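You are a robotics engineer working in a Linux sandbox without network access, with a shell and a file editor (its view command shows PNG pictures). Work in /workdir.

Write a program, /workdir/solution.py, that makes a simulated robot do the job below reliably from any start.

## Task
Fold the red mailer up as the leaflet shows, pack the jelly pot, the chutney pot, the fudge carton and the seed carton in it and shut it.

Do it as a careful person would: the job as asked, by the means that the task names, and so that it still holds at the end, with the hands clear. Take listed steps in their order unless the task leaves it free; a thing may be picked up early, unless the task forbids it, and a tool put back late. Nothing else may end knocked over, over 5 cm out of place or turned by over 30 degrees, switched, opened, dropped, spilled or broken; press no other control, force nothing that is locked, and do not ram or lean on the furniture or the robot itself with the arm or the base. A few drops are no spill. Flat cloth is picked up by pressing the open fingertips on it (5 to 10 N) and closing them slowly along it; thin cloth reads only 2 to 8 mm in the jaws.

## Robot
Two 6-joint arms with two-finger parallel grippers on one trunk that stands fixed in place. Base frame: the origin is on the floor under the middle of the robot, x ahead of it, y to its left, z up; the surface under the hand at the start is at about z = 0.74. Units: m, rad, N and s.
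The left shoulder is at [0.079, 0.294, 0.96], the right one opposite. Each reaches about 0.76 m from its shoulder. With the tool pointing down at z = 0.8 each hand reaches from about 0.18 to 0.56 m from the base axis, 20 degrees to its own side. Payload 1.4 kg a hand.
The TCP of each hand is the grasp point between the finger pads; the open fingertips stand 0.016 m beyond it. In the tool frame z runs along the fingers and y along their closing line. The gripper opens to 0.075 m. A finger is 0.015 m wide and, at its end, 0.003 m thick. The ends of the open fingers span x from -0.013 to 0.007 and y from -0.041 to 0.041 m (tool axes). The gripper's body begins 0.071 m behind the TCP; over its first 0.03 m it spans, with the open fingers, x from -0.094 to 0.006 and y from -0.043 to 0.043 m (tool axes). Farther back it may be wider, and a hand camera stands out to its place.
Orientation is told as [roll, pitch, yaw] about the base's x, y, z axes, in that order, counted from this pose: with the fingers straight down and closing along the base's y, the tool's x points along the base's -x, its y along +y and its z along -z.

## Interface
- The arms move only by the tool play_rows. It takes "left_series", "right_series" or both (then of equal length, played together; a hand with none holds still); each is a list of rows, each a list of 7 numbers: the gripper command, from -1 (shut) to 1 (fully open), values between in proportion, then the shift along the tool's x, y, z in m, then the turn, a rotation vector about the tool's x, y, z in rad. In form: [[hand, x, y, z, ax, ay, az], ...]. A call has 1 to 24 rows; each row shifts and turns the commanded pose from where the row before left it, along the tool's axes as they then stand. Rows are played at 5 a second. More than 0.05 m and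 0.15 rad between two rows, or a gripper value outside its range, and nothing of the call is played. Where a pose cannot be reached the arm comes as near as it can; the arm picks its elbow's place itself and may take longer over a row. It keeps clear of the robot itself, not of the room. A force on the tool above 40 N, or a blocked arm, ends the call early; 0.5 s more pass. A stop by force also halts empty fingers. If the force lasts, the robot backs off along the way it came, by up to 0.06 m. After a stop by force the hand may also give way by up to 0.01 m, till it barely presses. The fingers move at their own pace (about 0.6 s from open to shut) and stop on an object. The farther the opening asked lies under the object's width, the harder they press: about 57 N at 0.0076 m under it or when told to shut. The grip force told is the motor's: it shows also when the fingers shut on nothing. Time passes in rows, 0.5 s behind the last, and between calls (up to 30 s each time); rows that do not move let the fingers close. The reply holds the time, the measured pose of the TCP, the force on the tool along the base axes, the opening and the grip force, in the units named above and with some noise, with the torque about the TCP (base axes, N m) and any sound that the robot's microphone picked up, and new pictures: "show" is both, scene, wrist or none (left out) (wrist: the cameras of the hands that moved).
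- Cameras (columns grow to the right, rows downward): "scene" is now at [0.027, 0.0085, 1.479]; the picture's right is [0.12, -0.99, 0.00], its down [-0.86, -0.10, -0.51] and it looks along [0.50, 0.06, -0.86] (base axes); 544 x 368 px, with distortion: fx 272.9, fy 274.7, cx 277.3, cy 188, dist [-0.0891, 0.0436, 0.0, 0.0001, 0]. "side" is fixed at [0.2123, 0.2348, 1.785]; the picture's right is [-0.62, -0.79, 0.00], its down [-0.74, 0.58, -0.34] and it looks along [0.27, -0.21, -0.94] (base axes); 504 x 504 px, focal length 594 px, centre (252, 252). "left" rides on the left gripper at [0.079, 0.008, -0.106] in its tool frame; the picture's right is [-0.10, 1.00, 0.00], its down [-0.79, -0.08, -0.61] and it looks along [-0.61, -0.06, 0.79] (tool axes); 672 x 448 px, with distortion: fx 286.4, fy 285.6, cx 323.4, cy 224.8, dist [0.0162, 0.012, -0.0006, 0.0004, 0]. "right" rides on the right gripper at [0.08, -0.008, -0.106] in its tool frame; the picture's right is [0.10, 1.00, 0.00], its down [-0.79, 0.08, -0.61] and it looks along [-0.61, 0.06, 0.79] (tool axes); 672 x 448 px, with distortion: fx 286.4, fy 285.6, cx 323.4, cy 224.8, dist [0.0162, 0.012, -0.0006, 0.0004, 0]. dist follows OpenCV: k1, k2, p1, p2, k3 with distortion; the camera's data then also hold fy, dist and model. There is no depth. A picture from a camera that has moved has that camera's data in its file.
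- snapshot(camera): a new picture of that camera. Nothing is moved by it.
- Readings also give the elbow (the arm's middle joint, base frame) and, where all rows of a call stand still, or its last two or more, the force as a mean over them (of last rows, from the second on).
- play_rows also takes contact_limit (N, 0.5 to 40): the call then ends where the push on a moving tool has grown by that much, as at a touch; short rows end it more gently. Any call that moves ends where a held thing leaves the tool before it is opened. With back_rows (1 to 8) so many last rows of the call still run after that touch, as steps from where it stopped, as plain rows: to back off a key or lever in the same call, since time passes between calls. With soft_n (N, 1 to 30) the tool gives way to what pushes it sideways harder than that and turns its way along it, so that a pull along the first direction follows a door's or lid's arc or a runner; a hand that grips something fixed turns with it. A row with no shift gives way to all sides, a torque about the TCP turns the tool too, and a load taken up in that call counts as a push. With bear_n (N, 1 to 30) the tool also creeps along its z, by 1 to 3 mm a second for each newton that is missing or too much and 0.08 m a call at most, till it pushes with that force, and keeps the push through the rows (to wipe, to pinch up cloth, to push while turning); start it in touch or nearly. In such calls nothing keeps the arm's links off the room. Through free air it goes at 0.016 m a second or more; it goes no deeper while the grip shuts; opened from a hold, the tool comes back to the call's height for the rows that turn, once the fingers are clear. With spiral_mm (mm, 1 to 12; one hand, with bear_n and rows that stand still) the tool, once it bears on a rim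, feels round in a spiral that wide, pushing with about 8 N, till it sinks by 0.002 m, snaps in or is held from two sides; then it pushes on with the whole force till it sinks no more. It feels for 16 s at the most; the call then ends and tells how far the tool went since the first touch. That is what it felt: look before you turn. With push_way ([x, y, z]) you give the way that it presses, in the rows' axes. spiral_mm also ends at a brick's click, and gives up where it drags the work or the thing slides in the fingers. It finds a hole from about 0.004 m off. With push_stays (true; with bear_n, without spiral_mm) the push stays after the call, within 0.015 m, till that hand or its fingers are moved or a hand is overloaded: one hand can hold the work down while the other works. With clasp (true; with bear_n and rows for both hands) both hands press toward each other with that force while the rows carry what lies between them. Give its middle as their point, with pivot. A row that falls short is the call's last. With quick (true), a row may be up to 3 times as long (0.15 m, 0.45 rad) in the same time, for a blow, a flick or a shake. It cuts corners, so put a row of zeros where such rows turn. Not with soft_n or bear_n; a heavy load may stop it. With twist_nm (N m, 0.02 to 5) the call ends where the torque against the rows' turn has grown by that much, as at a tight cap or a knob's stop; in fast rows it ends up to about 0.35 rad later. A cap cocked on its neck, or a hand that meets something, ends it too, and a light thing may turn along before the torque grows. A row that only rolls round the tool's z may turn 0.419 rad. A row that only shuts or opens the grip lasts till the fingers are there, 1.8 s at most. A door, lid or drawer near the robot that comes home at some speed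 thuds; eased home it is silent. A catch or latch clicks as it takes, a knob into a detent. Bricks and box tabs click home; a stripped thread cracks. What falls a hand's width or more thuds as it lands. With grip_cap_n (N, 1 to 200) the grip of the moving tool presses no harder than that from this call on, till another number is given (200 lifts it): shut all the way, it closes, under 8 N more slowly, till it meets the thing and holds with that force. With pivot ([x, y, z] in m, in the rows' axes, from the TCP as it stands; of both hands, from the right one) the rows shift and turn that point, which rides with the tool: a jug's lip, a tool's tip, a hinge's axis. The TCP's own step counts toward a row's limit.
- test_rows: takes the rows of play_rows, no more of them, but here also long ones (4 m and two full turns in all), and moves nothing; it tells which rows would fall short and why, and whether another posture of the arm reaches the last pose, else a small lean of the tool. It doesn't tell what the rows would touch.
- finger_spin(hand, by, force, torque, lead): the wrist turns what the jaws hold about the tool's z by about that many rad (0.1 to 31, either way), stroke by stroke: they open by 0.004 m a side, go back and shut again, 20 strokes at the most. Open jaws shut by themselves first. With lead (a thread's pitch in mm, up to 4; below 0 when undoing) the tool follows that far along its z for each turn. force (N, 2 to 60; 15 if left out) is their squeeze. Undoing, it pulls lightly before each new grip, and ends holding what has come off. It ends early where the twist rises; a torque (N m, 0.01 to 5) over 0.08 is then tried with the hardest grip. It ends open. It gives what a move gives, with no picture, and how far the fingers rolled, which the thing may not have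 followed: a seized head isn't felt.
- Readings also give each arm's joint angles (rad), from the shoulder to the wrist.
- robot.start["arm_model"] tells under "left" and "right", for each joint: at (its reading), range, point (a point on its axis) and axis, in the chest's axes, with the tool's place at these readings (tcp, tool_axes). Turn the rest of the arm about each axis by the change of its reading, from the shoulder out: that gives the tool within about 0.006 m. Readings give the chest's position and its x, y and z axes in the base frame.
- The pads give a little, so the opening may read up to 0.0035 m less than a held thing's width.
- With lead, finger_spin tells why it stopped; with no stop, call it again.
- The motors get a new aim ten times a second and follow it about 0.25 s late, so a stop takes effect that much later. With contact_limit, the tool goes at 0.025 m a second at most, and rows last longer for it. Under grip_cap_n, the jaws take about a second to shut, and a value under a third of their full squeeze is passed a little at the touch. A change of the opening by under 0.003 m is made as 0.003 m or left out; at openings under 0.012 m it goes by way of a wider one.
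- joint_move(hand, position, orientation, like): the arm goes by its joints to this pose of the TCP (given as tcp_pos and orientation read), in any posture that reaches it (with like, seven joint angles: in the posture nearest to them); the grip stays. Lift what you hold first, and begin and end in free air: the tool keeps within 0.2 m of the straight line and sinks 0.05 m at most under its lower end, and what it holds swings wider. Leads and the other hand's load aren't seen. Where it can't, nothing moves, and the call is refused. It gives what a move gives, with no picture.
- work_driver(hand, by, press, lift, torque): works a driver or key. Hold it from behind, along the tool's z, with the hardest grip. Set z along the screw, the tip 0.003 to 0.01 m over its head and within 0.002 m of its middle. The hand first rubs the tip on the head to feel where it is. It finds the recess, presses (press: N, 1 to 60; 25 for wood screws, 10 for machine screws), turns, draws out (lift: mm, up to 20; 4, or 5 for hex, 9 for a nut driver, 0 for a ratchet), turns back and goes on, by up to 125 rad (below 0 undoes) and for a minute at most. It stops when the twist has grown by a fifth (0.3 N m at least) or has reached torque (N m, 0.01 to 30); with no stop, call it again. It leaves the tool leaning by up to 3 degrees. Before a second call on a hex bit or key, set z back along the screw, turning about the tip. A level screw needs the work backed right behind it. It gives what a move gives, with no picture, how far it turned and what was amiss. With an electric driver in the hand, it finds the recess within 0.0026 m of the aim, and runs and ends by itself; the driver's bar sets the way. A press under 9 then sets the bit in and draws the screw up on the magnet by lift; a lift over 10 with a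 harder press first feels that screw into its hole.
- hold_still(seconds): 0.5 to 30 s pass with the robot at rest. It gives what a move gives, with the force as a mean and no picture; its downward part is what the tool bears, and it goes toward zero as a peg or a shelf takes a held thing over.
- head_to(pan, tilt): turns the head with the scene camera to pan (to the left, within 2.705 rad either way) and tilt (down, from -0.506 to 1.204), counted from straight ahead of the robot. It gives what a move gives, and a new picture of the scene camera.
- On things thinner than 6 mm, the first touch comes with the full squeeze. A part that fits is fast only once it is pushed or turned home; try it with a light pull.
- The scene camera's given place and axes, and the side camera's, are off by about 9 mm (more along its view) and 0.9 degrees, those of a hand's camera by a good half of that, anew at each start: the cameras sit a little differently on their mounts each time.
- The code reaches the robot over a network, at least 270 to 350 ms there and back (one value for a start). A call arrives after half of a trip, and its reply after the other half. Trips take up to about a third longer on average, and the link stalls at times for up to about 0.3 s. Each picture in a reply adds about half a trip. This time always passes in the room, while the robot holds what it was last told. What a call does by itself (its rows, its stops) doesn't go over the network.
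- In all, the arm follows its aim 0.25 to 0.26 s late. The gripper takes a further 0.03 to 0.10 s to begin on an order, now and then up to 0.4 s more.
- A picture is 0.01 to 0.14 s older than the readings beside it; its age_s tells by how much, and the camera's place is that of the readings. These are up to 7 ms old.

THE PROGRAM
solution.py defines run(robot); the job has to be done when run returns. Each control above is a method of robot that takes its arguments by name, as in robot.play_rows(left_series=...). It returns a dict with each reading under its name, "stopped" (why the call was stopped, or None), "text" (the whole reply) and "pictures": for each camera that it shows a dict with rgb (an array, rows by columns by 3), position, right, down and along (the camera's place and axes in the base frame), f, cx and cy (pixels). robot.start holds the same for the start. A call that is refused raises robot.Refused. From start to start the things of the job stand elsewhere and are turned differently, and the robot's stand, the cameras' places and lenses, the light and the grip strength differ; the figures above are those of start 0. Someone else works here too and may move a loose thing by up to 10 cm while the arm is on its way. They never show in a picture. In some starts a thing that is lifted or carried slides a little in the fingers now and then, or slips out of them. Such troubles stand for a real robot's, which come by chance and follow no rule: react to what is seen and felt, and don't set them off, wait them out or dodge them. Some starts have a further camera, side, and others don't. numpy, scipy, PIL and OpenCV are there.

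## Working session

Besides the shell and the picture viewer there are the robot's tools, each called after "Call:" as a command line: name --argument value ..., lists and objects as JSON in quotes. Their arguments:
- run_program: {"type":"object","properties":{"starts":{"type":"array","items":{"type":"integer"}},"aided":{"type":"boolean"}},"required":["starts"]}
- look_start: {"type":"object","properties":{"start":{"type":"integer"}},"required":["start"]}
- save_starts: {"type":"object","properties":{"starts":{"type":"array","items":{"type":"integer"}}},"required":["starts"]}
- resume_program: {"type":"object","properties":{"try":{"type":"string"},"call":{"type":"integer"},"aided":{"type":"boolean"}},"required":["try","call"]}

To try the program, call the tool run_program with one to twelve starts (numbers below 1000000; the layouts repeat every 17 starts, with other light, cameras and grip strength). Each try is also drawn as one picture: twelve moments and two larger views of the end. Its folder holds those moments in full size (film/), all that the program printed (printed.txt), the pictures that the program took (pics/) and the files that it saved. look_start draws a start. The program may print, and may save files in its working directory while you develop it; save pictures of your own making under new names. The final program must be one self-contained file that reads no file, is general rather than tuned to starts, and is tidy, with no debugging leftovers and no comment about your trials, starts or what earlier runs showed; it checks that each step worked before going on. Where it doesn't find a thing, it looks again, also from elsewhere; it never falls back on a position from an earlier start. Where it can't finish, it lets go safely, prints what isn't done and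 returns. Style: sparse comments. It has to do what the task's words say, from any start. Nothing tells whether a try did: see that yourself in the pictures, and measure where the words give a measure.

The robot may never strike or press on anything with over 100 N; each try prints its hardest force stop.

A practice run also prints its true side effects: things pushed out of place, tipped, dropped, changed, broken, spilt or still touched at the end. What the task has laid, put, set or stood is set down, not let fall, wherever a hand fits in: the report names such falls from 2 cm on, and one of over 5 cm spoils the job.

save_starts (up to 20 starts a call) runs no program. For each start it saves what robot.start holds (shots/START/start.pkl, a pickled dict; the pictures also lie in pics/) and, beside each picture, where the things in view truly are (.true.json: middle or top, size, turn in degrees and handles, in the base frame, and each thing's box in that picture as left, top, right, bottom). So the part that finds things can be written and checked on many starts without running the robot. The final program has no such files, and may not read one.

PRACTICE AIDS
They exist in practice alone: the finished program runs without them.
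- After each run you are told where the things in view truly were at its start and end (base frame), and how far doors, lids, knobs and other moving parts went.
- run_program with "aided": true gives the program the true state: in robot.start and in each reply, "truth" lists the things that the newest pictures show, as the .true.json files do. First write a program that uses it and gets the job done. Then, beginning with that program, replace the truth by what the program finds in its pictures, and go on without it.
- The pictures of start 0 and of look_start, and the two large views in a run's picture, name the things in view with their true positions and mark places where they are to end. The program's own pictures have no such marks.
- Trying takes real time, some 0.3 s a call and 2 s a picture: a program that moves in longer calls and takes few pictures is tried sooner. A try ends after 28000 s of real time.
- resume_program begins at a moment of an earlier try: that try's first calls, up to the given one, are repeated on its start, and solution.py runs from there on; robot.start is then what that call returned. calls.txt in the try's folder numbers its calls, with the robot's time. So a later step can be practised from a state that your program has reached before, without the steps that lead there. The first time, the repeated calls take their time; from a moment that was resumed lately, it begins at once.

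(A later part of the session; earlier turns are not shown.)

```bash
cd /workdir && for s in 10 12 13 15; do echo "=== $s"; ./lg 066_start$s shut; done
```

```text
=== 10
== shut@735
 look#742 d[1 1] y0.5 sh0.68 0s wingL=100+7 wingR=94+13 
#747 fork (0, 85, 2.5, 0, 0.016) r[23 52 180] F[-0.4 0.3 -2.1] g55 |  back=91 lid=-4 tuck=92
#748 fork (0, 100, 4.5, 0, 0.016) r[24 50 167] F[0.2 0.3 -2.4] g55 |  lid=-1 tuck=108
#749 fork (0, 112, 6.5, 0, 0.016) r[25 47 159] F[-0.5 1.1 -5.6] g51 |  lid=1 tuck=116
#750 fork (0, 112, 6.5) r[24 40 159] F[-0.9 1.2 -7.3] g36 |  
#751 fork (15, 112, 5, 1) r[23 20 154] F[-0.2 0.2 -4.3] g36 |  lid=13
#752 fork (32, 112, 4, 1.5) r[22 1 144] F[-2.1 1.8 -6.9] g36 |  lid=23
#753 fork (48, 112, 3, 2) r[23 -21 120] F[-2.2 2.8 -6.7] g38 | M[-1 1 1] y1 t0 | lid=43 tuck=110
#754 fork (60, 112, 2.5, 2) r[23 -29 98] F[-1.8 3.1 -5.6] g38 | M[-2 5 1] y2 t0 | lid=58 tuck=106
#755 fork (70, 110, 2, 2.2) r[21 -31 82] F[-1.8 2.4 -4.7] g42 | M[-4 9 1] y3 t0 | lid=68 tuck=103
#756 fork (78, 103, 2, 2.5) r[20 -29 78] F[-3 4 -6.8] g45 | M[-4 9 1] y3 t0 | tuck=106
#757 over l[-45 -7 90] F[-0.4 -1.1 -3.7] g0 r[20 -29 78] F[-2.9 4 -6.9] g45 | M[-4 9 1] y3 t0 | lid=70
#758 out l[-45 -8 89] F[-0.5 -1.1 -3.5] g0 r[68 -77 128] F[-3.7 5.5 -5 ] g45 | M[-3 9 1] y3 t0 | tuck=101
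#759 press 4 l[-53 -21 67] F[-0.1 -0.4 -3 ] g0 | M[-3 9 1] y3 t0 | lid=88 tuck=92
#760 press 5 l[-53 -22 61] F[1.1 0.5 -5.6] g0 | M[-3 9 1] y3 t0 | lid=91 tuck=88
#761 press 10 l[-54 -22 60] F[1 0.3 -10.4] g0 | M[-3 9 1] y3 t0 | 
 look#768 d[-1 2] y-0.3 sh0.68 0s 
== end@769
cal@1 room@58 drag@110 ends@129 ears@249 sideL@390 sideR@454 pack@514 flaps@609 shut@735 end@769 | again [] wrong [674, 692] t 1414 real 1758 front=89 back=91 lid=91 tuck=88 fearR=90 bearR=90 outerR=90 topR=89 
=== 12
== shut@704
 look#711 d[-0 2] y1.1 sh0.67 0s wingL=93+8 
#716 fork (0, 85, 2.5, 0, 0.016) r[21 53 179] F[-0.7 0.5 -3.1] g55 | M[0 -2 1] y-1 t0 | lid=-3 tuck=96
#717 fork (0, 100, 4.5, 0, 0.016) r[22 52 165] F[0.1 0.3 -3.3] g55 | M[0 -2 1] y-1 t0 | back=91 lid=-1 tuck=116
#718 fork (0, 112, 6.5, 0, 0.016) r[27 46 146] F[0.1 0.6 -2.7] g51 | M[0 -1 1] y-1 t0 | lid=-7 tuck=110
#719 fork (0, 112, 6.5) r[26 46 145] F[-0.1 -0.4 -3 ] g50 | M[0 -1 1] y-1 t0 | tuck=111
#720 fork (15, 112, 5, 1) r[28 24 141] F[0.3 -1.7 -0.5] g50 | M[2 -5 1] y-1 t0 | lid=3 tuck=110
#721 fork (32, 112, 4, 1.5) r[27 6 133] F[-1.1 -1.7 -2.1] g50 | M[1 -7 1] y-1 t0 | lid=14
#722 fork (48, 112, 3, 2) r[26 -6 123] F[-2.6 -0.8 -4.8] g50 | M[1 -7 1] y-2 t0 | lid=25
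#723 fork (60, 112, 2.5, 2) r[21 -10 114] F[-3.6 1.2 -7.2] g50 | M[-4 -2 1] y-3 t0 | lid=33
#724 fork (70, 110, 2, 2.2) r[16 -12 104] F[-2.3 0.3 -6.7] g50 | M[-7 3 1] y-4 t0 | lid=41
#725 fork (78, 103, 2, 2.5) r[13 -15 94] F[-1.5 -0.5 -6.3] g50 | M[-9 6 1] y-5 t0 | lid=47
#726 over l[-67 4 103] F[13.3 4.9 -18.2] g0 r[45 -2 87] F[-6.5 -1.6 -8.6] g51 | M[28 26 1] y-10 t0 | lid=53 tuck=105
#727 out l[-54 -28 72] F[-0.1 0.3 -0.6] g0 r[82 -57 129] F[0.2 -1.1 0.2] g50 | M[67 -21 18] y-12 t16 | lid=30 tuck=113 wingL=87
#728 press 4 l[-58 -31 58] F[-0.4 -0.2 0.3] g0 | M[68 -23 17] y-12 t15 | 
#729 press 5 l[-61 -33 45] F[0.7 0.4 -2 ] g0 | M[71 -29 16] y-12 t12 | lid=33
#730 press 10 l[-80 -53 24] F[0.7 0.2 -1.3] g0 | M[71 -29 16] y-12 t12 | 
 look#737 d[389 -502] y151.0 sh0.01 4s tuck=110-49 base=25-25 wingL=87+13 WRONG
Traceback (most recent call last):
 File "solution.py", line 2073, in stages
 f()
 ~^^
 File "solution.py", line 1970, in shut_lid
 self.until(lambda: self.box.ang['lid'] > 84, self.shut, 'the lid does not stay shut', dict(lid=90, tuck=90), dict(lid=53, tuck=60), tries=1)
 ~~~~~~~~~~^^^^^^^^^^^^^^^^^^^^^^^^^^^^^^^^^^^^^^^^^^^^^^^^^^^^^^^^^^^^^^^^^^^^^^^^^^^^^^^^^^^^^^^^^^^^^^^^^^^^^^^^^^^^^^^^^^^^^^^^^^^^^^^^^^
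 File "solution.py", line 1029, in until
 raise Trouble(failure)
<run_path>.Trouble: the lid does not stay shut

cal@1 room@58 drag@92 ends@111 ears@232 sideL@370 sideR@434 pack@514 flaps@614 shut@704 FAILED #737 Trouble('the lid does not stay shut') | again [455] wrong [679, 737] t 1368 real 1734 front=90 back=89 lid=-16
=== 13
== shut@761
 look#768 d[1 2] y0.0 sh0.67 0s 
#773 fork (0, 85, 2.5, 0, 0.016) r[21 55 176] F[-0.2 0.3 -3 ] g53 | M[-1 -2 1] | lid=-4 tuck=97
#774 fork (0, 100, 4.5, 0, 0.016) r[22 52 163] F[-0.2 0.5 -4.2] g53 | M[-1 -2 1] | back=91 lid=-1 tuck=115
#775 fork (0, 112, 6.5, 0, 0.016) r[30 45 137] F[0.3 0.2 -0.6] g53 | M[-1 -2 1] | lid=-7 tuck=71
#776 fork (0, 112, 6.5) r[31 44 134] F[0.7 -1.3 0.9] g46 | M[-1 -2 1] | 
#777 fork (15, 112, 5, 1) r[34 16 132] F[-0.9 -0.1 -1.8] g46 | M[3 -22 2] y-1 t0 | lid=0 tuck=73
#778 fork (32, 112, 4, 1.5) r[33 0 126] F[-1.7 -0 -3.3] g46 | M[3 -24 1] | lid=11
#779 fork (48, 112, 3, 2) r[30 -11 118] F[-1.9 -0.6 -3.7] g46 | M[2 -23 1] | lid=22
#780 fork (60, 112, 2.5, 2) r[23 -12 112] F[-2.3 0.4 -5.7] g46 | M[-4 -20 1] y-1 t0 | lid=28 tuck=75
#781 fork (70, 110, 2, 2.2) r[15 -15 102] F[-0.1 -1.7 -3.6] g46 | M[-11 -11 1] y-1 t0 | lid=38 tuck=70
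#782 fork (78, 103, 2, 2.5) r[11 -18 93] F[0.9 -2 -3.9] g47 | M[-13 -9 1] y-1 t0 | lid=45
#783 over l[-74 7 90] F[9.5 0.7 -12 ] g0 r[44 -8 84] F[-6.6 0.5 -9 ] g48 | M[21 12 1] y-8 t0 | lid=53 tuck=62 wingL=108
 >>#784 ['stopped in row 6 (right hand): the held thing left the tool; the commanded pose is now the measured one']
#785 out l[-62 -17 73] F[0.8 -1.6 -1 ] g0 r[80 -61 132] F[0.8 -1.5 0.6] g45 | M[41 -26 1] y-17 t0 | lid=37 wingL=94
#786 press 4 l[-62 -17 65] F[2.4 -0.6 -3.9] g0 | M[41 -26 1] y-17 t0 | tuck=67
#787 press 5 l[-61 -15 62] F[4.1 0.4 -7.6] g0 | M[42 -26 1] y-17 t0 | bearL=90
#788 press 10 l[-77 -31 38] F[2.2 -1.4 -6 ] g0 | M[45 -24 1] y-15 t0 | lid=40 tuck=64
 look#795 d[0 4] y-0.4 sh0.84 4s wingR=74+17 WRONG
Traceback (most recent call last):
 File "solution.py", line 2073, in stages
 f()
 ~^^
 File "solution.py", line 1970, in shut_lid
 self.until(lambda: self.box.ang['lid'] > 84, self.shut, 'the lid does not stay shut', dict(lid=90, tuck=90), dict(lid=53, tuck=60), tries=1)
 ~~~~~~~~~~^^^^^^^^^^^^^^^^^^^^^^^^^^^^^^^^^^^^^^^^^^^^^^^^^^^^^^^^^^^^^^^^^^^^^^^^^^^^^^^^^^^^^^^^^^^^^^^^^^^^^^^^^^^^^^^^^^^^^^^^^^^^^^^^^^
 File "solution.py", line 1029, in until
 raise Trouble(failure)
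<run_path>.Trouble: the lid does not stay shut

cal@1 room@58 drag@108 ends@133 ears@268 sideL@412 sideR@477 pack@535 flaps@673 shut@761 FAILED #795 Trouble('the lid does not stay shut') | again [170, 563, 610] wrong [215, 222, 226, 233, 245, 250, 267, 274, 
=== 15
== shut@735
 look#742 d[1 1] y0.3 sh0.67 0s 
#747 fork (0, 85, 2.5, 0, 0.016) r[21 56 182] F[-0.3 -0 -2.8] g53 |  lid=-6 tuck=91
#748 fork (0, 100, 4.5, 0, 0.016) r[21 55 171] F[-0.5 0.3 -4.6] g53 |  tuck=104
#749 fork (0, 112, 6.5, 0, 0.016) r[22 53 160] F[0.3 0.1 -4.6] g53 |  back=91 lid=-2 tuck=119
#750 fork (0, 112, 6.5) r[22 43 152] F[0.1 0.1 -4.3] g35 |  tuck=128
#751 fork (15, 112, 5, 1) r[23 20 147] F[0.1 -0.3 -3 ] g35 | M[0 -1 1] y-1 t0 | lid=12 tuck=124
#752 fork (32, 112, 4, 1.5) r[23 2 138] F[-0.3 -0.2 -3.6] g35 | M[0 -1 1] y-1 t0 | lid=24
#753 fork (48, 112, 3, 2) r[22 -14 123] F[-2.2 1.5 -6.3] g37 | M[0 -1 1] y-1 t0 | lid=36 tuck=122
#754 fork (60, 112, 2.5, 2) r[20 -21 104] F[-1.4 1.1 -4.6] g39 |  lid=48 tuck=124
#755 fork (70, 110, 2, 2.2) r[20 -26 87] F[-0.2 -0.1 -2.6] g42 | M[-1 2 1] | lid=59 tuck=121
#756 fork (78, 103, 2, 2.5) r[20 -31 74] F[-1 1.2 -3.9] g45 | M[-1 2 1] | lid=68 tuck=116
#757 over l[-49 -11 91] F[1.2 -0.3 -4.4] g0 r[20 -31 74] F[-1 1.2 -3.9] g45 | M[-1 2 1] | 
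#758 out l[-49 -10 90] F[1 -0.4 -4.3] g0 r[63 -74 125] F[0.4 -1 -0.2] g45 | M[-1 3 1] | lid=70 tuck=102
#759 press 4 l[-54 -21 69] F[0.4 -0.3 -3.2] g0 | M[-1 3 1] | lid=86 tuck=93
#760 press 5 l[-55 -21 62] F[1.5 0.3 -4.9] g0 | M[-1 3 1] | lid=91 tuck=88
#761 press 10 l[-56 -21 62] F[1.6 0.3 -9.8] g0 | M[-1 3 1] | 
 look#768 d[-0 -0] y1.8 sh0.65 1s 
== end@769
cal@1 room@58 drag@109 ends@118 ears@239 sideL@383 sideR@450 pack@509 flaps@646 shut@735 end@769 | again [573, 583] wrong [160, 189, 196, 200, 205, 217, 222, 238, 245, 262, 269, 285, 301, 321, 327, 332, 363] t 
```

```bash
cd /workdir && echo "=== 8"; ./lg 066_start8 room drag | cut -c1-200; ./lg 066_start8 pack | cut -c1-200 | head -70
```

```text
=== 8
== room@58
blank 0.7735849056603774
seed carton miss 0.15060559 [0 0.003 0 ] 0 69 20
#67 gripped r[344 -201 6] F[-0.2 0.5 -1.2] g38 |  
#70 down r[385 -368 8] F[0.7 0.5 -3.1] g38 |  
blank 0.7735849056603774
jelly pot miss 0.13079995 [0.001 0.001 0 ] 0 -0.19291435353285133 20
#81 gripped l[-199 106 10] F[-0.6 -0.6 2.5] g43 |  
#85 down l[-282 237 12] F[0.2 1.1 -3 ] g43 |  
blank 0.7811320754716982
fudge carton miss 0.06191659 [0 -0.001 0 ] 2 326 10
#96 gripped r[183 -300 4] F[0.1 0.1 -1.8] g34 |  
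#101 down r[347 -480 7] F[0 0.2 2.6] g34 |  
blank 0.7754716981132076
== drag@107
== pack@505
 look#514 d[1 1] y1.0 sh0.71 0s 
 look#517 d[0 2] y0.7 sh0.71 0s 
#522 pinch r[1 -59 27] F[-0 -0.1 -0.4] g2 | M[-1 2 2] | back=89
#523 turned r[0 -61 27] F[0.2 -0.3 0.5] g2 | M[-2 -1 2] | 
 look#529 d[-1 2] y-0.1 sh0.77 0s 
jelly pot miss 0.19569865 [0.005 0.006 0 ] 0 23.300503923623026 35
#539 gripped l[-450 0 9] F[0.7 -0.8 1.9] g43 | M[1 -2 1] | 
 look#541 d[-1 2] y-0.1 sh0.77 0s 
#544 down l[-45 30 12] F[0.1 0.7 -1.2] g43 | M[1 -2 1] | 
jelly pot packed 69 [-0.044 0.021] [-0.044 0.02 0.019]
chutney pot miss 0.120514125 [0.004 0.009 0 ] 0 38.99099404250561 22
#557 gripped l[-511 -89 10] F[0.2 0 0.5] g43 | M[1 -2 1] | 
 look#559 d[-1 2] y-0.0 sh0.77 0s 
#562 down l[-46 -19 12] F[0.4 0.5 -2 ] g43 | M[1 -2 1] | 
chutney pot packed 127 [-0.045 -0.026] [-0.046 -0.027 0.019]
fudge carton miss 0.04143566 [0.003 -0.004 0 ] 0 321 10
#575 gripped r[506 -113 7] F[-0.3 0.2 -0.8] g0 | M[1 -2 1] | 
Trying again: the fudge carton is not in the fingers
 at <lambda>:1853 pack:1845 park:1252 carry:1215 take:1185
 look#582 d[-1 2] y-0.2 sh0.79 0s 
fudge carton miss 0.3601818 [0.003 0 0 ] 3 334 0
Trying again: the fudge carton is no longer where it was
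 at <lambda>:1853 pack:1845 park:1252 carry:1215 take:1173
 look#592 d[-1 2] y-0.1 sh0.80 0s 
fudge carton miss 0.35840133 [0.004 0.001 0 ] 3 334 0
Trying again: the fudge carton is no longer where it was
 at <lambda>:1853 pack:1845 park:1252 carry:1215 take:1173
 look#602 d[-1 2] y-0.1 sh0.79 0s 
fudge carton miss 0.3623456 [0.004 0.001 0 ] 3 334 0
Trying again: the fudge carton is no longer where it was
 at <lambda>:1853 pack:1845 park:1252 carry:1215 take:1173
 look#612 d[-1 2] y-0.1 sh0.80 0s 
fudge carton miss 0.36897218 [0.003 0.001 0 ] 4 334 0
Trying again: the fudge carton is no longer where it was
 at <lambda>:1853 pack:1845 park:1252 carry:1215 take:1173
 look#622 d[-1 2] y-0.1 sh0.79 0s 
fudge carton miss 0.36433125 [0.004 0 0 ] 3 334 0
Trying again: the fudge carton is no longer where it was
 at <lambda>:1853 pack:1845 park:1252 carry:1215 take:1173
 look#632 d[-1 2] y-0.2 sh0.79 0s 
Traceback (most recent call last):
 File "solution.py", line 2073, in stages
 f()
 ~^^
 File "solution.py", line 1853, in pack_all
 self.until(lambda: name in self.packed, lambda: self.pack(name), f'the {name} is not packed', tries=6)
 ~~~~~~~~~~^^^^^^^^^^^^^^^^^^^^^^^^^^^^^^^^^^^^^^^^^^^^^^^^^^^^^^^^^^^^^^^^^^^^^^^^^^^^^^^^^^^^^^^^^^^^
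 File "solution.py", line 1029, in until
 raise Trouble(failure)
<run_path>.Trouble: the fudge carton is not packed

cal@1 room@58 drag@107 ends@121 ears@241 sideL@381 sideR@445 pack@505 FAILED #632 Trouble('the fudge carton is not packed') | again [575, 585, 595, 605, 615, 625] wrong [162] t 1158 real 1510 front=90
```

View /workdir/runs/066_start0/film.png

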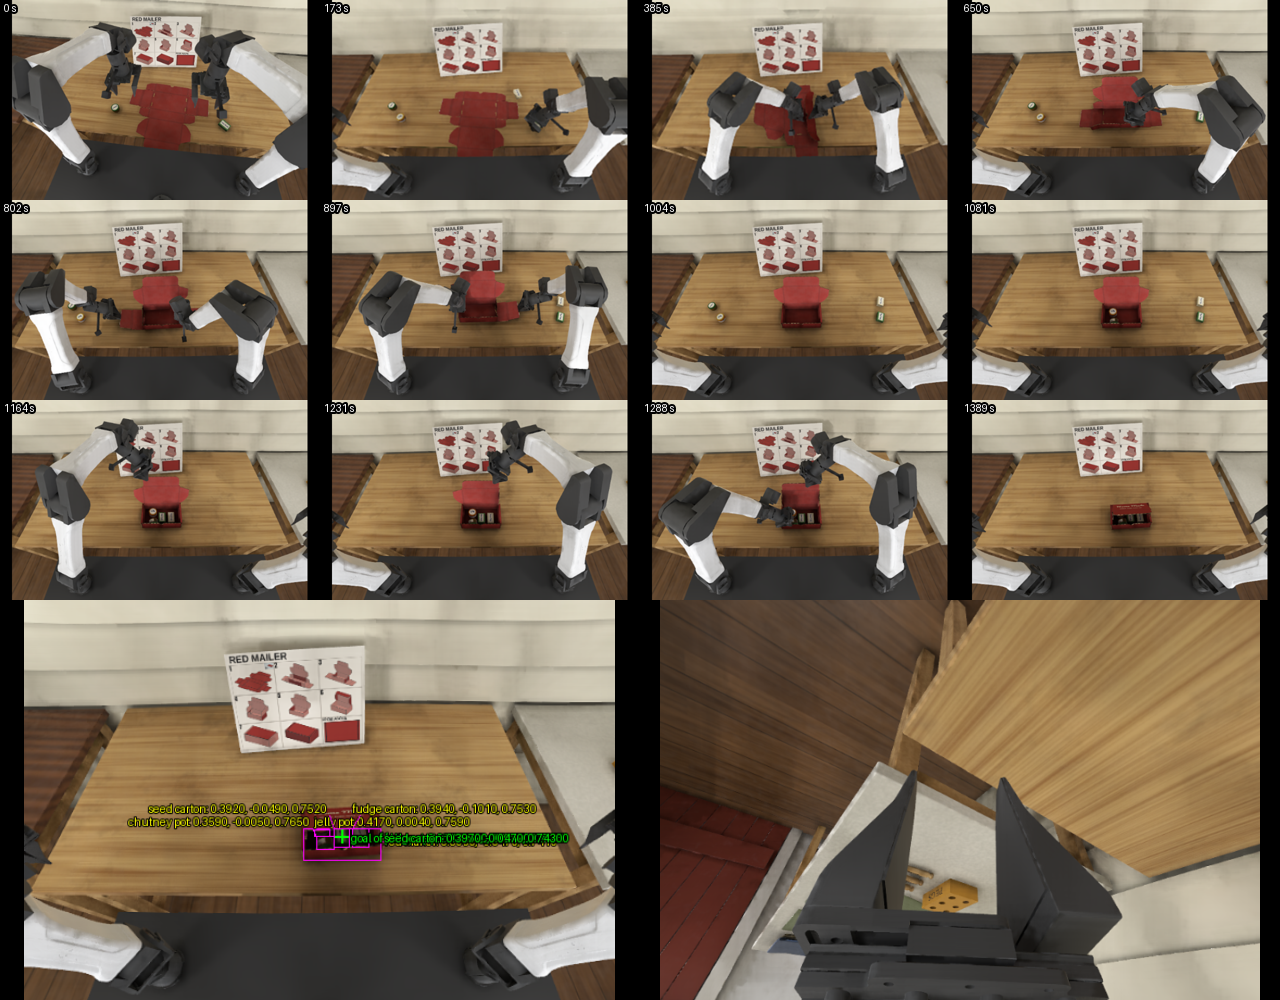

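```bash
cd /workdir && cat tmp/hist.py | head -30; python3 tmp/hist.py 066_start8 "fudge carton" 90 600; python3 tmp/hist.py 066_start0 "chutney pot" "jelly pot" 520 750; ./lg 066_start0 pack flaps | cut -c1-180
```

```text
# hist.py RUN name... : fresh true angles over time
exec(open('/workdir/dev.py').read())
L=unpickle(f'/workdir/runs/{sys.argv[1]}/log.pkl'); 
if isinstance(L[0],list): L=L[0]
names=[a for a in sys.argv[2:] if not a.isdigit()]; rng=[int(a) for a in sys.argv[2:] if a.isdigit()] or [0,9999]
for name in names:
    last=None; out=[]
    for e in L:
        for t in e['r'].get('truth') or []:
            if 'now' in t and AB[t['name'][11:]]==name and (last is None or abs(t['now']-last)>.35) and rng[0]<=e['n']<=rng[1]:
                last=t['now']; out.append(f"{e['n']}@{e['r'].get('t',0):.0f}:{last:.1f}")
    print(name,' '.join(out))
fudge carton 
chutney pot 
jelly pot 
== pack@522
 look#531 d[-1 1] y-0.2 sh0.67 0s 
 look#534 d[-1 2] y-0.3 sh0.70 0s 
#539 pinch l[0 -61 27] F[0.2 0.3 -1.2] g2 | M[2 -2 1] | 
#540 turned l[0 -61 26] F[0.1 0.1 -0.6] g2 | M[2 -2 2] | 
 look#546 d[-0 1] y0.6 sh0.82 0s 
jelly pot miss 0.114025265 [0.004 0.006 0 ] 0 23.442920714962405 35
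#556 gripped l[-455 3 13] F[-0.2 0.5 -1.4] g43 | M[0 -1 1] y-1 t0 | 
 look#558 d[0 1] y0.6 sh0.82 0s 
#562 down l[-47 29 14] F[0.1 0.4 -0.2] g43 | M[0 -1 1] y-1 t0 | 
jelly pot packed 76 [-0.046 0.019] [-0.048 0.02 0.019]
chutney pot miss 0.08413792 [0.003 0.006 0 ] 0 28.10135130596188 22
#575 gripped l[-527 70 8] F[0.7 -0.6 3 ] g43 | M[0 -1 1] y-1 t0 | 
 look#577 d[-0 1] y0.6 sh0.84 0s 
#581 down l[-42 -13 33] F[1.6 3.1 -10.6] g43 | M[0 -1 1] y-1 t0 | 
chutney pot packed 87 [-0.038 -0.032] [-0.039 -0.037 0.025]
fudge carton miss 0.048393965 [0.005 -0.005 0 ] 0 339 28
#593 gripped r[483 102 9] F[-0.2 0.7 -1.2] g34 | M[0 -1 1] y-1 t0 | 
 look#595 d[-0 2] y0.6 sh0.85 0s 
#597 down r[53 3 6] F[-0.2 0.7 -1 ] g34 | M[0 -2 1] y-1 t0 | 
fudge carton packed 257 [0.053 -0.003] [0.052 -0.007 0.013]
seed carton miss 0.13985148 [0.005 -0.005 0 ] 0 336 28
#610 gripped r[452 -1 7] F[-0.1 0.9 -2 ] g38 | M[0 -2 1] y-1 t0 | 
 look#612 d[0 1] y0.6 sh0.87 0s 
#615 down r[4 5 8] F[-0.4 0.6 -1.4] g38 | M[0 -1 1] y-1 t0 | 
seed carton packed 273 [0.003 -0.002] [0.003 -0.005 0.012]
== flaps@621
```

```bash
cd /workdir && for s in 13 15; do echo "=== $s"; ./lg 066_start$s pack flaps | cut -c1-180; done
```

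```text
=== 13
== pack@535
 look#544 d[1 1] y-0.4 sh0.65 1s 
 look#547 d[1 2] y0.0 sh0.72 0s 
#551 pinch r[1 -63 25] F[-0 0.2 0.1] g2 | M[-1 -5 2] | topL=88
#552 turned r[0 -61 25] F[0.1 0 0.1] g2 | M[-1 -4 2] | front=90
 look#558 d[0 2] y-0.2 sh0.81 0s 
jelly pot miss 0.38042572 [0.011 0.015 0 ] 0 35.886844424924675 35
Trying again: the jelly pot is no longer where it was
 at <lambda>:1853 pack:1843 carry:1215 take:1173
 look#570 d[0 2] y-0.3 sh0.82 0s 
jelly pot miss 0.32637435 [0.013 0.014 0 ] 0 35.886844424924675 35
#578 gripped l[-562 12 13] F[0.2 0.6 -1 ] g42 | M[0 -2 1] | 
 look#580 d[0 2] y-0.2 sh0.81 0s 
#585 down l[-42 34 18] F[0.3 2.1 -3.6] g42 | M[0 -2 1] | 
jelly pot packed 77 [-0.038 0.014] [-0.042 0.013 0.019]
chutney pot miss 0.11369753 [0.006 0.006 0 ] 0 22.09136540936308 22
#598 gripped l[-442 2 9] F[0.7 -0.5 2.5] g43 | M[0 -2 1] | 
 look#600 d[1 2] y-0.2 sh0.81 0s 
#604 down l[-42 -15 35] F[1.8 3.9 -12.3] g43 | M[-1 -2 1] | 
#608 down l[-443 5 10] F[0.1 -0.3 0.5] g43 | M[-1 -2 1] | 
Trying again: the chutney pot does not go down
 at <lambda>:1853 pack:1843 carry:1217 set_down:1206
 look#617 d[0 2] y-0.2 sh0.82 0s 
chutney pot miss 0.1069819 [0.006 0.006 0 ] 0 21.91651888349244 22
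#624 gripped l[-443 9 10] F[0.2 -0.3 0.6] g43 | M[0 -2 1] | 
 look#626 d[1 2] y-0.3 sh0.82 0s 
#629 down l[-42 -14 15] F[0.5 0.9 -4.8] g43 | M[-1 -2 1] | 
chutney pot packed 63 [-0.041 -0.026] [-0.043 -0.022 0.019]
fudge carton miss 0.10799059 [-0.004 -0.007 0 ] 2 231 28
#642 gripped r[533 32 9] F[-0.2 0 1.1] g34 | M[-1 -2 1] | 
 look#644 d[1 2] y-0.3 sh0.82 0s 
#648 down r[52 4 9] F[-0.1 0.3 -0.6] g34 | M[-1 -2 1] | 
fudge carton packed 234 [0.055 -0.003] [0.053 -0.009 0.013]
seed carton miss 0.15982226 [0.003 -0.005 0 ] 2 328 28
#661 gripped r[479 -51 5] F[0.3 0.6 -1.7] g38 | M[-1 -2 1] | 
 look#663 d[1 2] y-0.2 sh0.83 0s 
#667 down r[2 4 13] F[-0 0.5 -0.8] g38 | M[-1 -2 1] | 
seed carton packed 266 [0.005 -0.002] [0.003 -0.005 0.012]
== flaps@673
=== 15
== pack@509
 look#518 d[-2 -1] y-0.5 sh0.65 0s 
 look#521 d[-0 0] y-0.2 sh0.74 0s 
#525 pinch l[2 -62 28] F[-0.2 0.1 -0 ] g2 |  
#526 turned l[0 -61 27] F[-0.5 -0.3 1.3] g2 | M[-2 1 2] | 
 look#532 d[-0 1] y0.3 sh0.85 0s 
jelly pot miss 0.15441781 [0.005 0.006 0 ] 0 20.373216892236044 35
#542 gripped l[-473 107 10] F[0.2 0 0.2] g43 |  
 look#544 d[-0 1] y0.3 sh0.84 0s 
#548 down l[-48 30 11] F[0.1 -0.2 0.4] g43 |  
jelly pot packed 55 [-0.047 0.019] [-0.048 0.02 0.019]
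chutney pot miss 0.08652437 [0.003 0.005 0 ] 0 23.280617343095454 22
#561 gripped l[-451 -8 13] F[0.1 0.4 -0.8] g43 |  
 look#563 d[-0 2] y0.2 sh0.86 0s 
#566 down l[-41 -12 39] F[2.1 3.8 -13.1] g43 | M[0 -2 1] | 
#571 down l[-451 -5 15] F[-0.4 1.5 -4.8] g43 | M[0 -2 1] | 
Trying again: the chutney pot does not go down
 at <lambda>:1853 pack:1843 carry:1217 set_down:1206
 look#580 d[-0 1] y0.2 sh0.86 0s 
chutney pot miss 0.9515665 [-0.01 0.02 0 ] 0 23.74386345804345 22
Trying again: the chutney pot is no longer where it was
 at <lambda>:1853 pack:1843 carry:1215 take:1173
 look#590 d[-0 2] y0.2 sh0.87 0s 
chutney pot miss 0.08334756 [0.001 0.004 0 ] 0 13.650419134757122 22
#597 gripped l[-387 3 11] F[-0 -0.4 1.3] g44 | M[0 -2 1] | 
 look#600 d[-0 1] y0.2 sh0.87 0s 
#604 down l[-47 -21 14] F[0.2 0 -0 ] g43 |  
chutney pot packed 116 [-0.047 -0.027] [-0.047 -0.023 0.019]
fudge carton miss 0.041727126 [0.006 -0.006 0 ] 2 321 28
#617 gripped r[466 -37 6] F[-0.3 0.2 -0 ] g34 |  
 look#619 d[-0 2] y0.2 sh0.87 0s 
#622 down r[51 5 7] F[-0.2 0.5 -1.3] g34 | M[0 -2 1] | 
fudge carton packed 292 [0.052 -0.001] [0.051 -0.004 0.013]
seed carton miss 0.13617867 [0.005 -0.004 0 ] 2 339 28
#635 gripped r[454 71 6] F[-0.2 0.2 -0.2] g38 | M[0 -2 1] | 
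 look#637 d[-0 2] y0.4 sh0.86 0s 
#640 down r[3 5 6] F[-0 -0.4 0.3] g38 | M[0 -2 1] | 
seed carton packed 329 [0.002 -0.002] [0.003 -0.002 0.012]
== flaps@646
```

```bash
cd /workdir && cat src/scene.py && cat dev.py tmp/st.py
```

```text
def tints(colour):
    return -np.diff(np.log(colour + 6), axis=-1)


def wood_tint(view):
    """The table's tint and brightness in this picture."""
    colour, seen = top_view(view, np.arange(.3, .6, .01), np.arange(-.55, .55, .01), TABLE)
    colour = colour[seen & (redness(colour) < .45) & (tints(colour)[..., 1] > .25)]
    return (np.median(tints(colour), 0), np.median(colour[:, 1])) if len(colour) > 20 else (vec(.25, .45), 110.)


class Table:
    """The top's near and side edges, and the two ends of the leaflet's foot."""

    def __init__(self, view, cell=.004):
        xs, ys = np.arange(.1, .9, cell), np.arange(-.8, .8, cell)
        colour, seen = top_view(view, xs, ys, TABLE)
        tint, bright = wood_tint(view)
        off, lit = tints(colour) - tint, colour[..., 1] / bright
        wood = (np.abs(off) < (.1, .17)).all(2) & (lit > .3)
        pale = (off[..., 1] < -.2) & (lit > .9)
        seen &= redness(colour) < RED

        def edge(places, wood, lit, seen):
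            """The first of the places where the wood ends or suddenly gets darker."""
            both = seen[3:] & seen[:-3]
            gone = ((~wood[3:] | (lit[3:] < .75 * lit[:-3])) & both).sum(1) > .6 * np.maximum(both.sum(1), 16)
            return places[2 + np.argmax(np.r_[gone[:-1], True])]

        rows, columns = np.flatnonzero(xs < .37)[::-1], np.abs(ys) < .4
        self.near = edge(xs[rows], *[a[rows][:, columns] for a in (wood, lit, seen)])
        rows = (xs > .35) & (xs < .8)
        self.left, self.right = [edge(ys[c], *[a[rows].T[c] for a in (wood, lit, seen)])
                                 for c in (np.flatnonzero(ys > .47), np.flatnonzero(ys < -.47)[::-1])]
        pale &= (xs > .5)[:, None] & (ys < self.left - .03) & (ys > self.right + .03)
        _, parts, stats, _ = cv2.connectedComponentsWithStats(pale.astype(np.uint8))
        self.foot = np.array([(.9, self.right), (.9, self.left)])
        if len(stats) > 1 and stats[1:, 4].max() * cell ** 2 > .008:
            sheet = parts == 1 + stats[1:, 4].argmax()
            hull = cv2.convexHull(np.argwhere(sheet))[:, 0] * cell + (xs[0], ys[0])
            hull = cv2.approxPolyDP(hull.astype(np.float32), .012, True)[:, 0]
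            ends = [e for e in np.stack([hull, np.roll(hull, 1, 0)], 1) if abs(e[0, 1] - e[1, 1]) > .2]
            if ends:
                self.foot = min(ends, key=lambda e: e[:, 0].sum()).astype(float)
                self.foot = self.foot[self.foot[:, 1].argsort()]

    def far(self, y):
        """How far ahead the top is free."""
        (x0, y0), (x1, y1) = self.foot
        return np.interp(y, (y0 - .1, y0 - .03, y1 + .03, y1 + .1), (.9, x0, x1, .9))

    def holds(self, p, rim=0.):
        x, y = p[..., 0], p[..., 1]
        return (x > self.near + rim) & (x < self.far(y) - rim) & (y < self.left - rim) & (y > self.right + rim)


# Length, width, height; the label's half sizes; the tints of the rim round it and of the sides, against the wood.
GOODS = {'jelly pot': ((.044, .044, .032), (.0165, .0165), (-.06, .17), (-.03, .2)),
         'chutney pot': ((.044, .044, .032), (.0165, .0165), (-.5, .02), (-.35, .05)),
         'fudge carton': ((.06, .034, .02), (.025, .0115), (-.18, -.25), (-.1, -.14)),
         'seed carton': ((.056, .038, .018), (.023, .012), (-.42, -.07), (-.32, .04))}
LABEL = (-.22, -.355)


def outline(name, half, yaw):
    turn = np.radians(np.arange(0, 360, 15))
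    shape = np.c_[np.cos(turn), np.sin(turn)] if 'pot' in name else np.array([(1, 1), (1, -1), (-1, -1), (-1, 1)])
    return (shape * half) @ rz(yaw)[:2, :2].T


def match_good(view, name, near, reach=.02, cell=.00125):
    """How badly a good's picture fits near a point (0: perfectly, 1: like bare wood), its place and its yaw."""
    (length, width, height), label, rim, sides = GOODS[name]
    half, top = int(.062 / cell), near + UP * height
    grid = np.arange(-half - int(reach / cell), half + int(reach / cell) + 1) * cell
    colour, seen = top_view(view, top[0] + grid, top[1] + grid, top[2])
    tint = np.clip(tints(colour) - wood_tint(view)[0], -.55, .3)
    picture = np.dstack([tint, (tint ** 2).sum(2), np.ones(seen.shape)]) * (seen & (redness(colour) < RED + .1))[..., None]
    foot, blur = (view.p - top)[:2] * height / (view.p[2] - near[2]), np.linalg.norm(view.p - top) / view.f[0] / cell

    def paint(layers):
        drawn = np.zeros((2 * half + 1, 2 * half + 1, 2), np.float32)
        for points, value in layers:
            cv2.fillConvexPoly(drawn, cv2.convexHull(np.round((points[:, ::-1] / cell + half) * 16).astype(np.int32)), value, shift=4)
        return drawn

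    def at(yaw):
        shape, around = [outline(name, (length / 2 + d, width / 2 + d), yaw) for d in (0, .007)]
        skirt = np.r_[shape, shape + foot * (.25 if 'pot' in name else 1)]
        model = cv2.GaussianBlur(paint([(skirt, sides), (shape, rim), (outline(name, label, yaw), LABEL)]), (0, 0), .9 * blur)
        layers = [(np.r_[around, around + foot], 0 if 'pot' in name else 1)]
        window = paint(layers + [(np.r_[shape, around - .007 * unit(foot)], 1)])[..., :1]
        strength = (model ** 2).sum(2, keepdims=True)
        weights = np.dstack([-2 * model, np.ones(window.shape), .4 * strength]) * window / (strength * window).sum()
        miss = .6 + cv2.matchTemplate(picture.astype(np.float32), weights.astype(np.float32), cv2.TM_CCORR)
        i, j = np.unravel_index(miss.argmin(), miss.shape)
        return miss[i, j], near + (grid[i + half], grid[j + half], 0), yaw

    best = min(map(at, [0] if 'pot' in name else range(0, 180, 15)), key=lambda b: b[0])
    return best if 'pot' in name else min(map(at, best[2] + np.arange(-8, 9, 2)), key=lambda b: b[0])


def within_reach(p):
    return np.hypot(p[0] - .06, abs(p[1]) - .3) < .68


def find_goods(view, table, names, cell=.003):
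    """The places and yaws of those of the named goods that the picture shows on the table."""
    xs, ys = np.arange(table.near, .8, cell), np.arange(table.right, table.left, cell)
    colour, seen = top_view(view, xs, ys, TABLE + .025)
    tint, bright = wood_tint(view)
    pale = seen & (tints(colour)[..., 1] < tint[1] - .17) & (colour[..., 1] > .8 * bright) & (redness(colour) < tint[0] - .08)
    _, _, stats, middles = cv2.connectedComponentsWithStats(cv2.morphologyEx(pale.astype(np.uint8), cv2.MORPH_CLOSE, np.ones((3, 3))))
    spots = [vec(xs[int(i)], ys[int(j)], TABLE) for (j, i), area in zip(middles, stats[:, 4] * cell ** 2) if 2e-4 < area < .005]
    tries = [(*match_good(view, name, spot, cell=.002), name) for spot in spots if table.holds(spot, .015) and within_reach(spot) for name in names]
    found = {}
    for miss, at, yaw, name in sorted(tries, key=lambda t: t[0]):
        if miss < .35 and name not in found and all(np.linalg.norm(at - other) > .036 for other, _ in found.values()):
            found[name] = at, yaw
    return found
import pickle, sys, time, types, os
for _f in os.environ.get('SRC','kin model track scene motion plan').split():
    exec(open(f'/workdir/src/{_f}.py').read())
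np.set_printoptions(precision=3,suppress=True,linewidth=200)
def unpickle(f):
    out=[]
    with open(f,'rb') as f:
        while f.peek(1): out.append(pickle.load(f))
    return out
def load(run):
    out=unpickle(f'/workdir/runs/{run}/log.pkl'); now={}
    st={d['n']:d for d in unpickle(f'/workdir/runs/{run}/state.pkl')} if os.path.exists(f'/workdir/runs/{run}/state.pkl') else {}
    for e in out:
        now={**now,**e['r']}
        for k in ('pictures','truth','heard'): now[k]=e['r'].get(k)
        e['r']=now; e['state']=st.get(e['n'])
    return out
def arms_of(e):
    a=Arms(types.SimpleNamespace(start=e['r']))
    if e.get('state'): a.lead=e['state']['arms'][2]
    return a
def views_of(e):
    a=arms_of(e); out=[View(c,p,a) for c,p in (e['r'].get('pictures') or {}).items()]
    for v in out: v.n=e['n']
    return out
AB={'front wall':'front','back wall':'back','lid':'lid','tuck flap':'tuck'}
for a,n in(('right','R'),('left','L')):
    AB.update({f'{a} front ear':'fear'+n,f'{a} back ear':'bear'+n,f'{a} outer wall':'outer'+n,f'{a} wall top':'top'+n,f'{a} inner wall':'inner'+n,f'{a} lid wing':'wing'+n})
def truth(T,old=None):
    ang=dict(old.ang) if old else {}; m=old
    for t in T or []:
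        if t['name']=='red mailer': m=Mailer(vec(*t['centre'][:2],.74),t['yaw'])
        elif 'now' in t: ang[AB[t['name'][11:]]]=t['now']
    return Mailer(m.o,m.yaw,ang)
def reset():
    for o in OFF.values(): o[:]=0
def draw(v,m,sc=1):
    im=cv2.resize(v.rgb,None,fx=sc,fy=sc,interpolation=cv2.INTER_CUBIC)
    F=frames(m.ang); eye=m.local(v.p)
    for c in cv2.findContours(v.blind.astype(np.uint8),cv2.RETR_LIST,cv2.CHAIN_APPROX_NONE)[0]: cv2.polylines(im,[(c*sc).astype(np.int32)],True,(0,120,255),1)
    for p in visible_edges(v,m,ALL)[2]:
        if np.abs(p).max()<2000: cv2.circle(im,tuple(((p+.5)*sc).astype(int)),1,(255,255,0),-1)
    if getattr(v,'edges',None) and 'miss' in v.edges:
        for p,r in zip(v.edges['px'],v.edges['miss']): cv2.circle(im,tuple(((p+.5)*sc).astype(int)),1,(0,255,0) if abs(r)<1.5 else (255,0,255),-1)
    return im
def tile(ims,cols,out='/workdir/tmp/a.png'):
    h=max(i.shape[0] for i in ims);w=max(i.shape[1] for i in ims)
    W=np.zeros((h*((len(ims)+cols-1)//cols),w*cols,3),np.uint8)
    for k,i in enumerate(ims): W[k//cols*h:k//cols*h+i.shape[0],k%cols*w:k%cols*w+i.shape[1]]=i
    cv2.imwrite(out,W[...,::-1])
import os
os.environ['SRC']='kin model track scene motion plan job goods drag fold walls pack lid'
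exec(open('/workdir/dev.py').read())
def say(*a,**k): pass
def unplain(v):
    if isinstance(v, tuple) and v and isinstance(v[0], str) and v[0] in ('Mailer', 'Table'):
        o = object.__new__(globals()[v[0]]); o.__dict__.update(v[1]); return o
    return v
_logs={}
def job_at(run,n,cls=None):
    if run not in _logs: _logs[run]=load(run)
    e=[e for e in _logs[run] if e['n']==n][-1]; d=e['state']
    for c in OFF: OFF[c][:]=d['off'][c]
    j=(cls or LAST)(types.SimpleNamespace(start=e['r']))
    j.arms.aim,j.arms.sent,j.arms.lead,j.arms.gap=d['arms']
    for k,v in d['job'].items(): setattr(j,k,unplain(v))
    j.T=d['T']
    return j
LAST=[globals()[n] for n in ('Folding','Walls','Packing','Closing') if n in globals()][-1]
```

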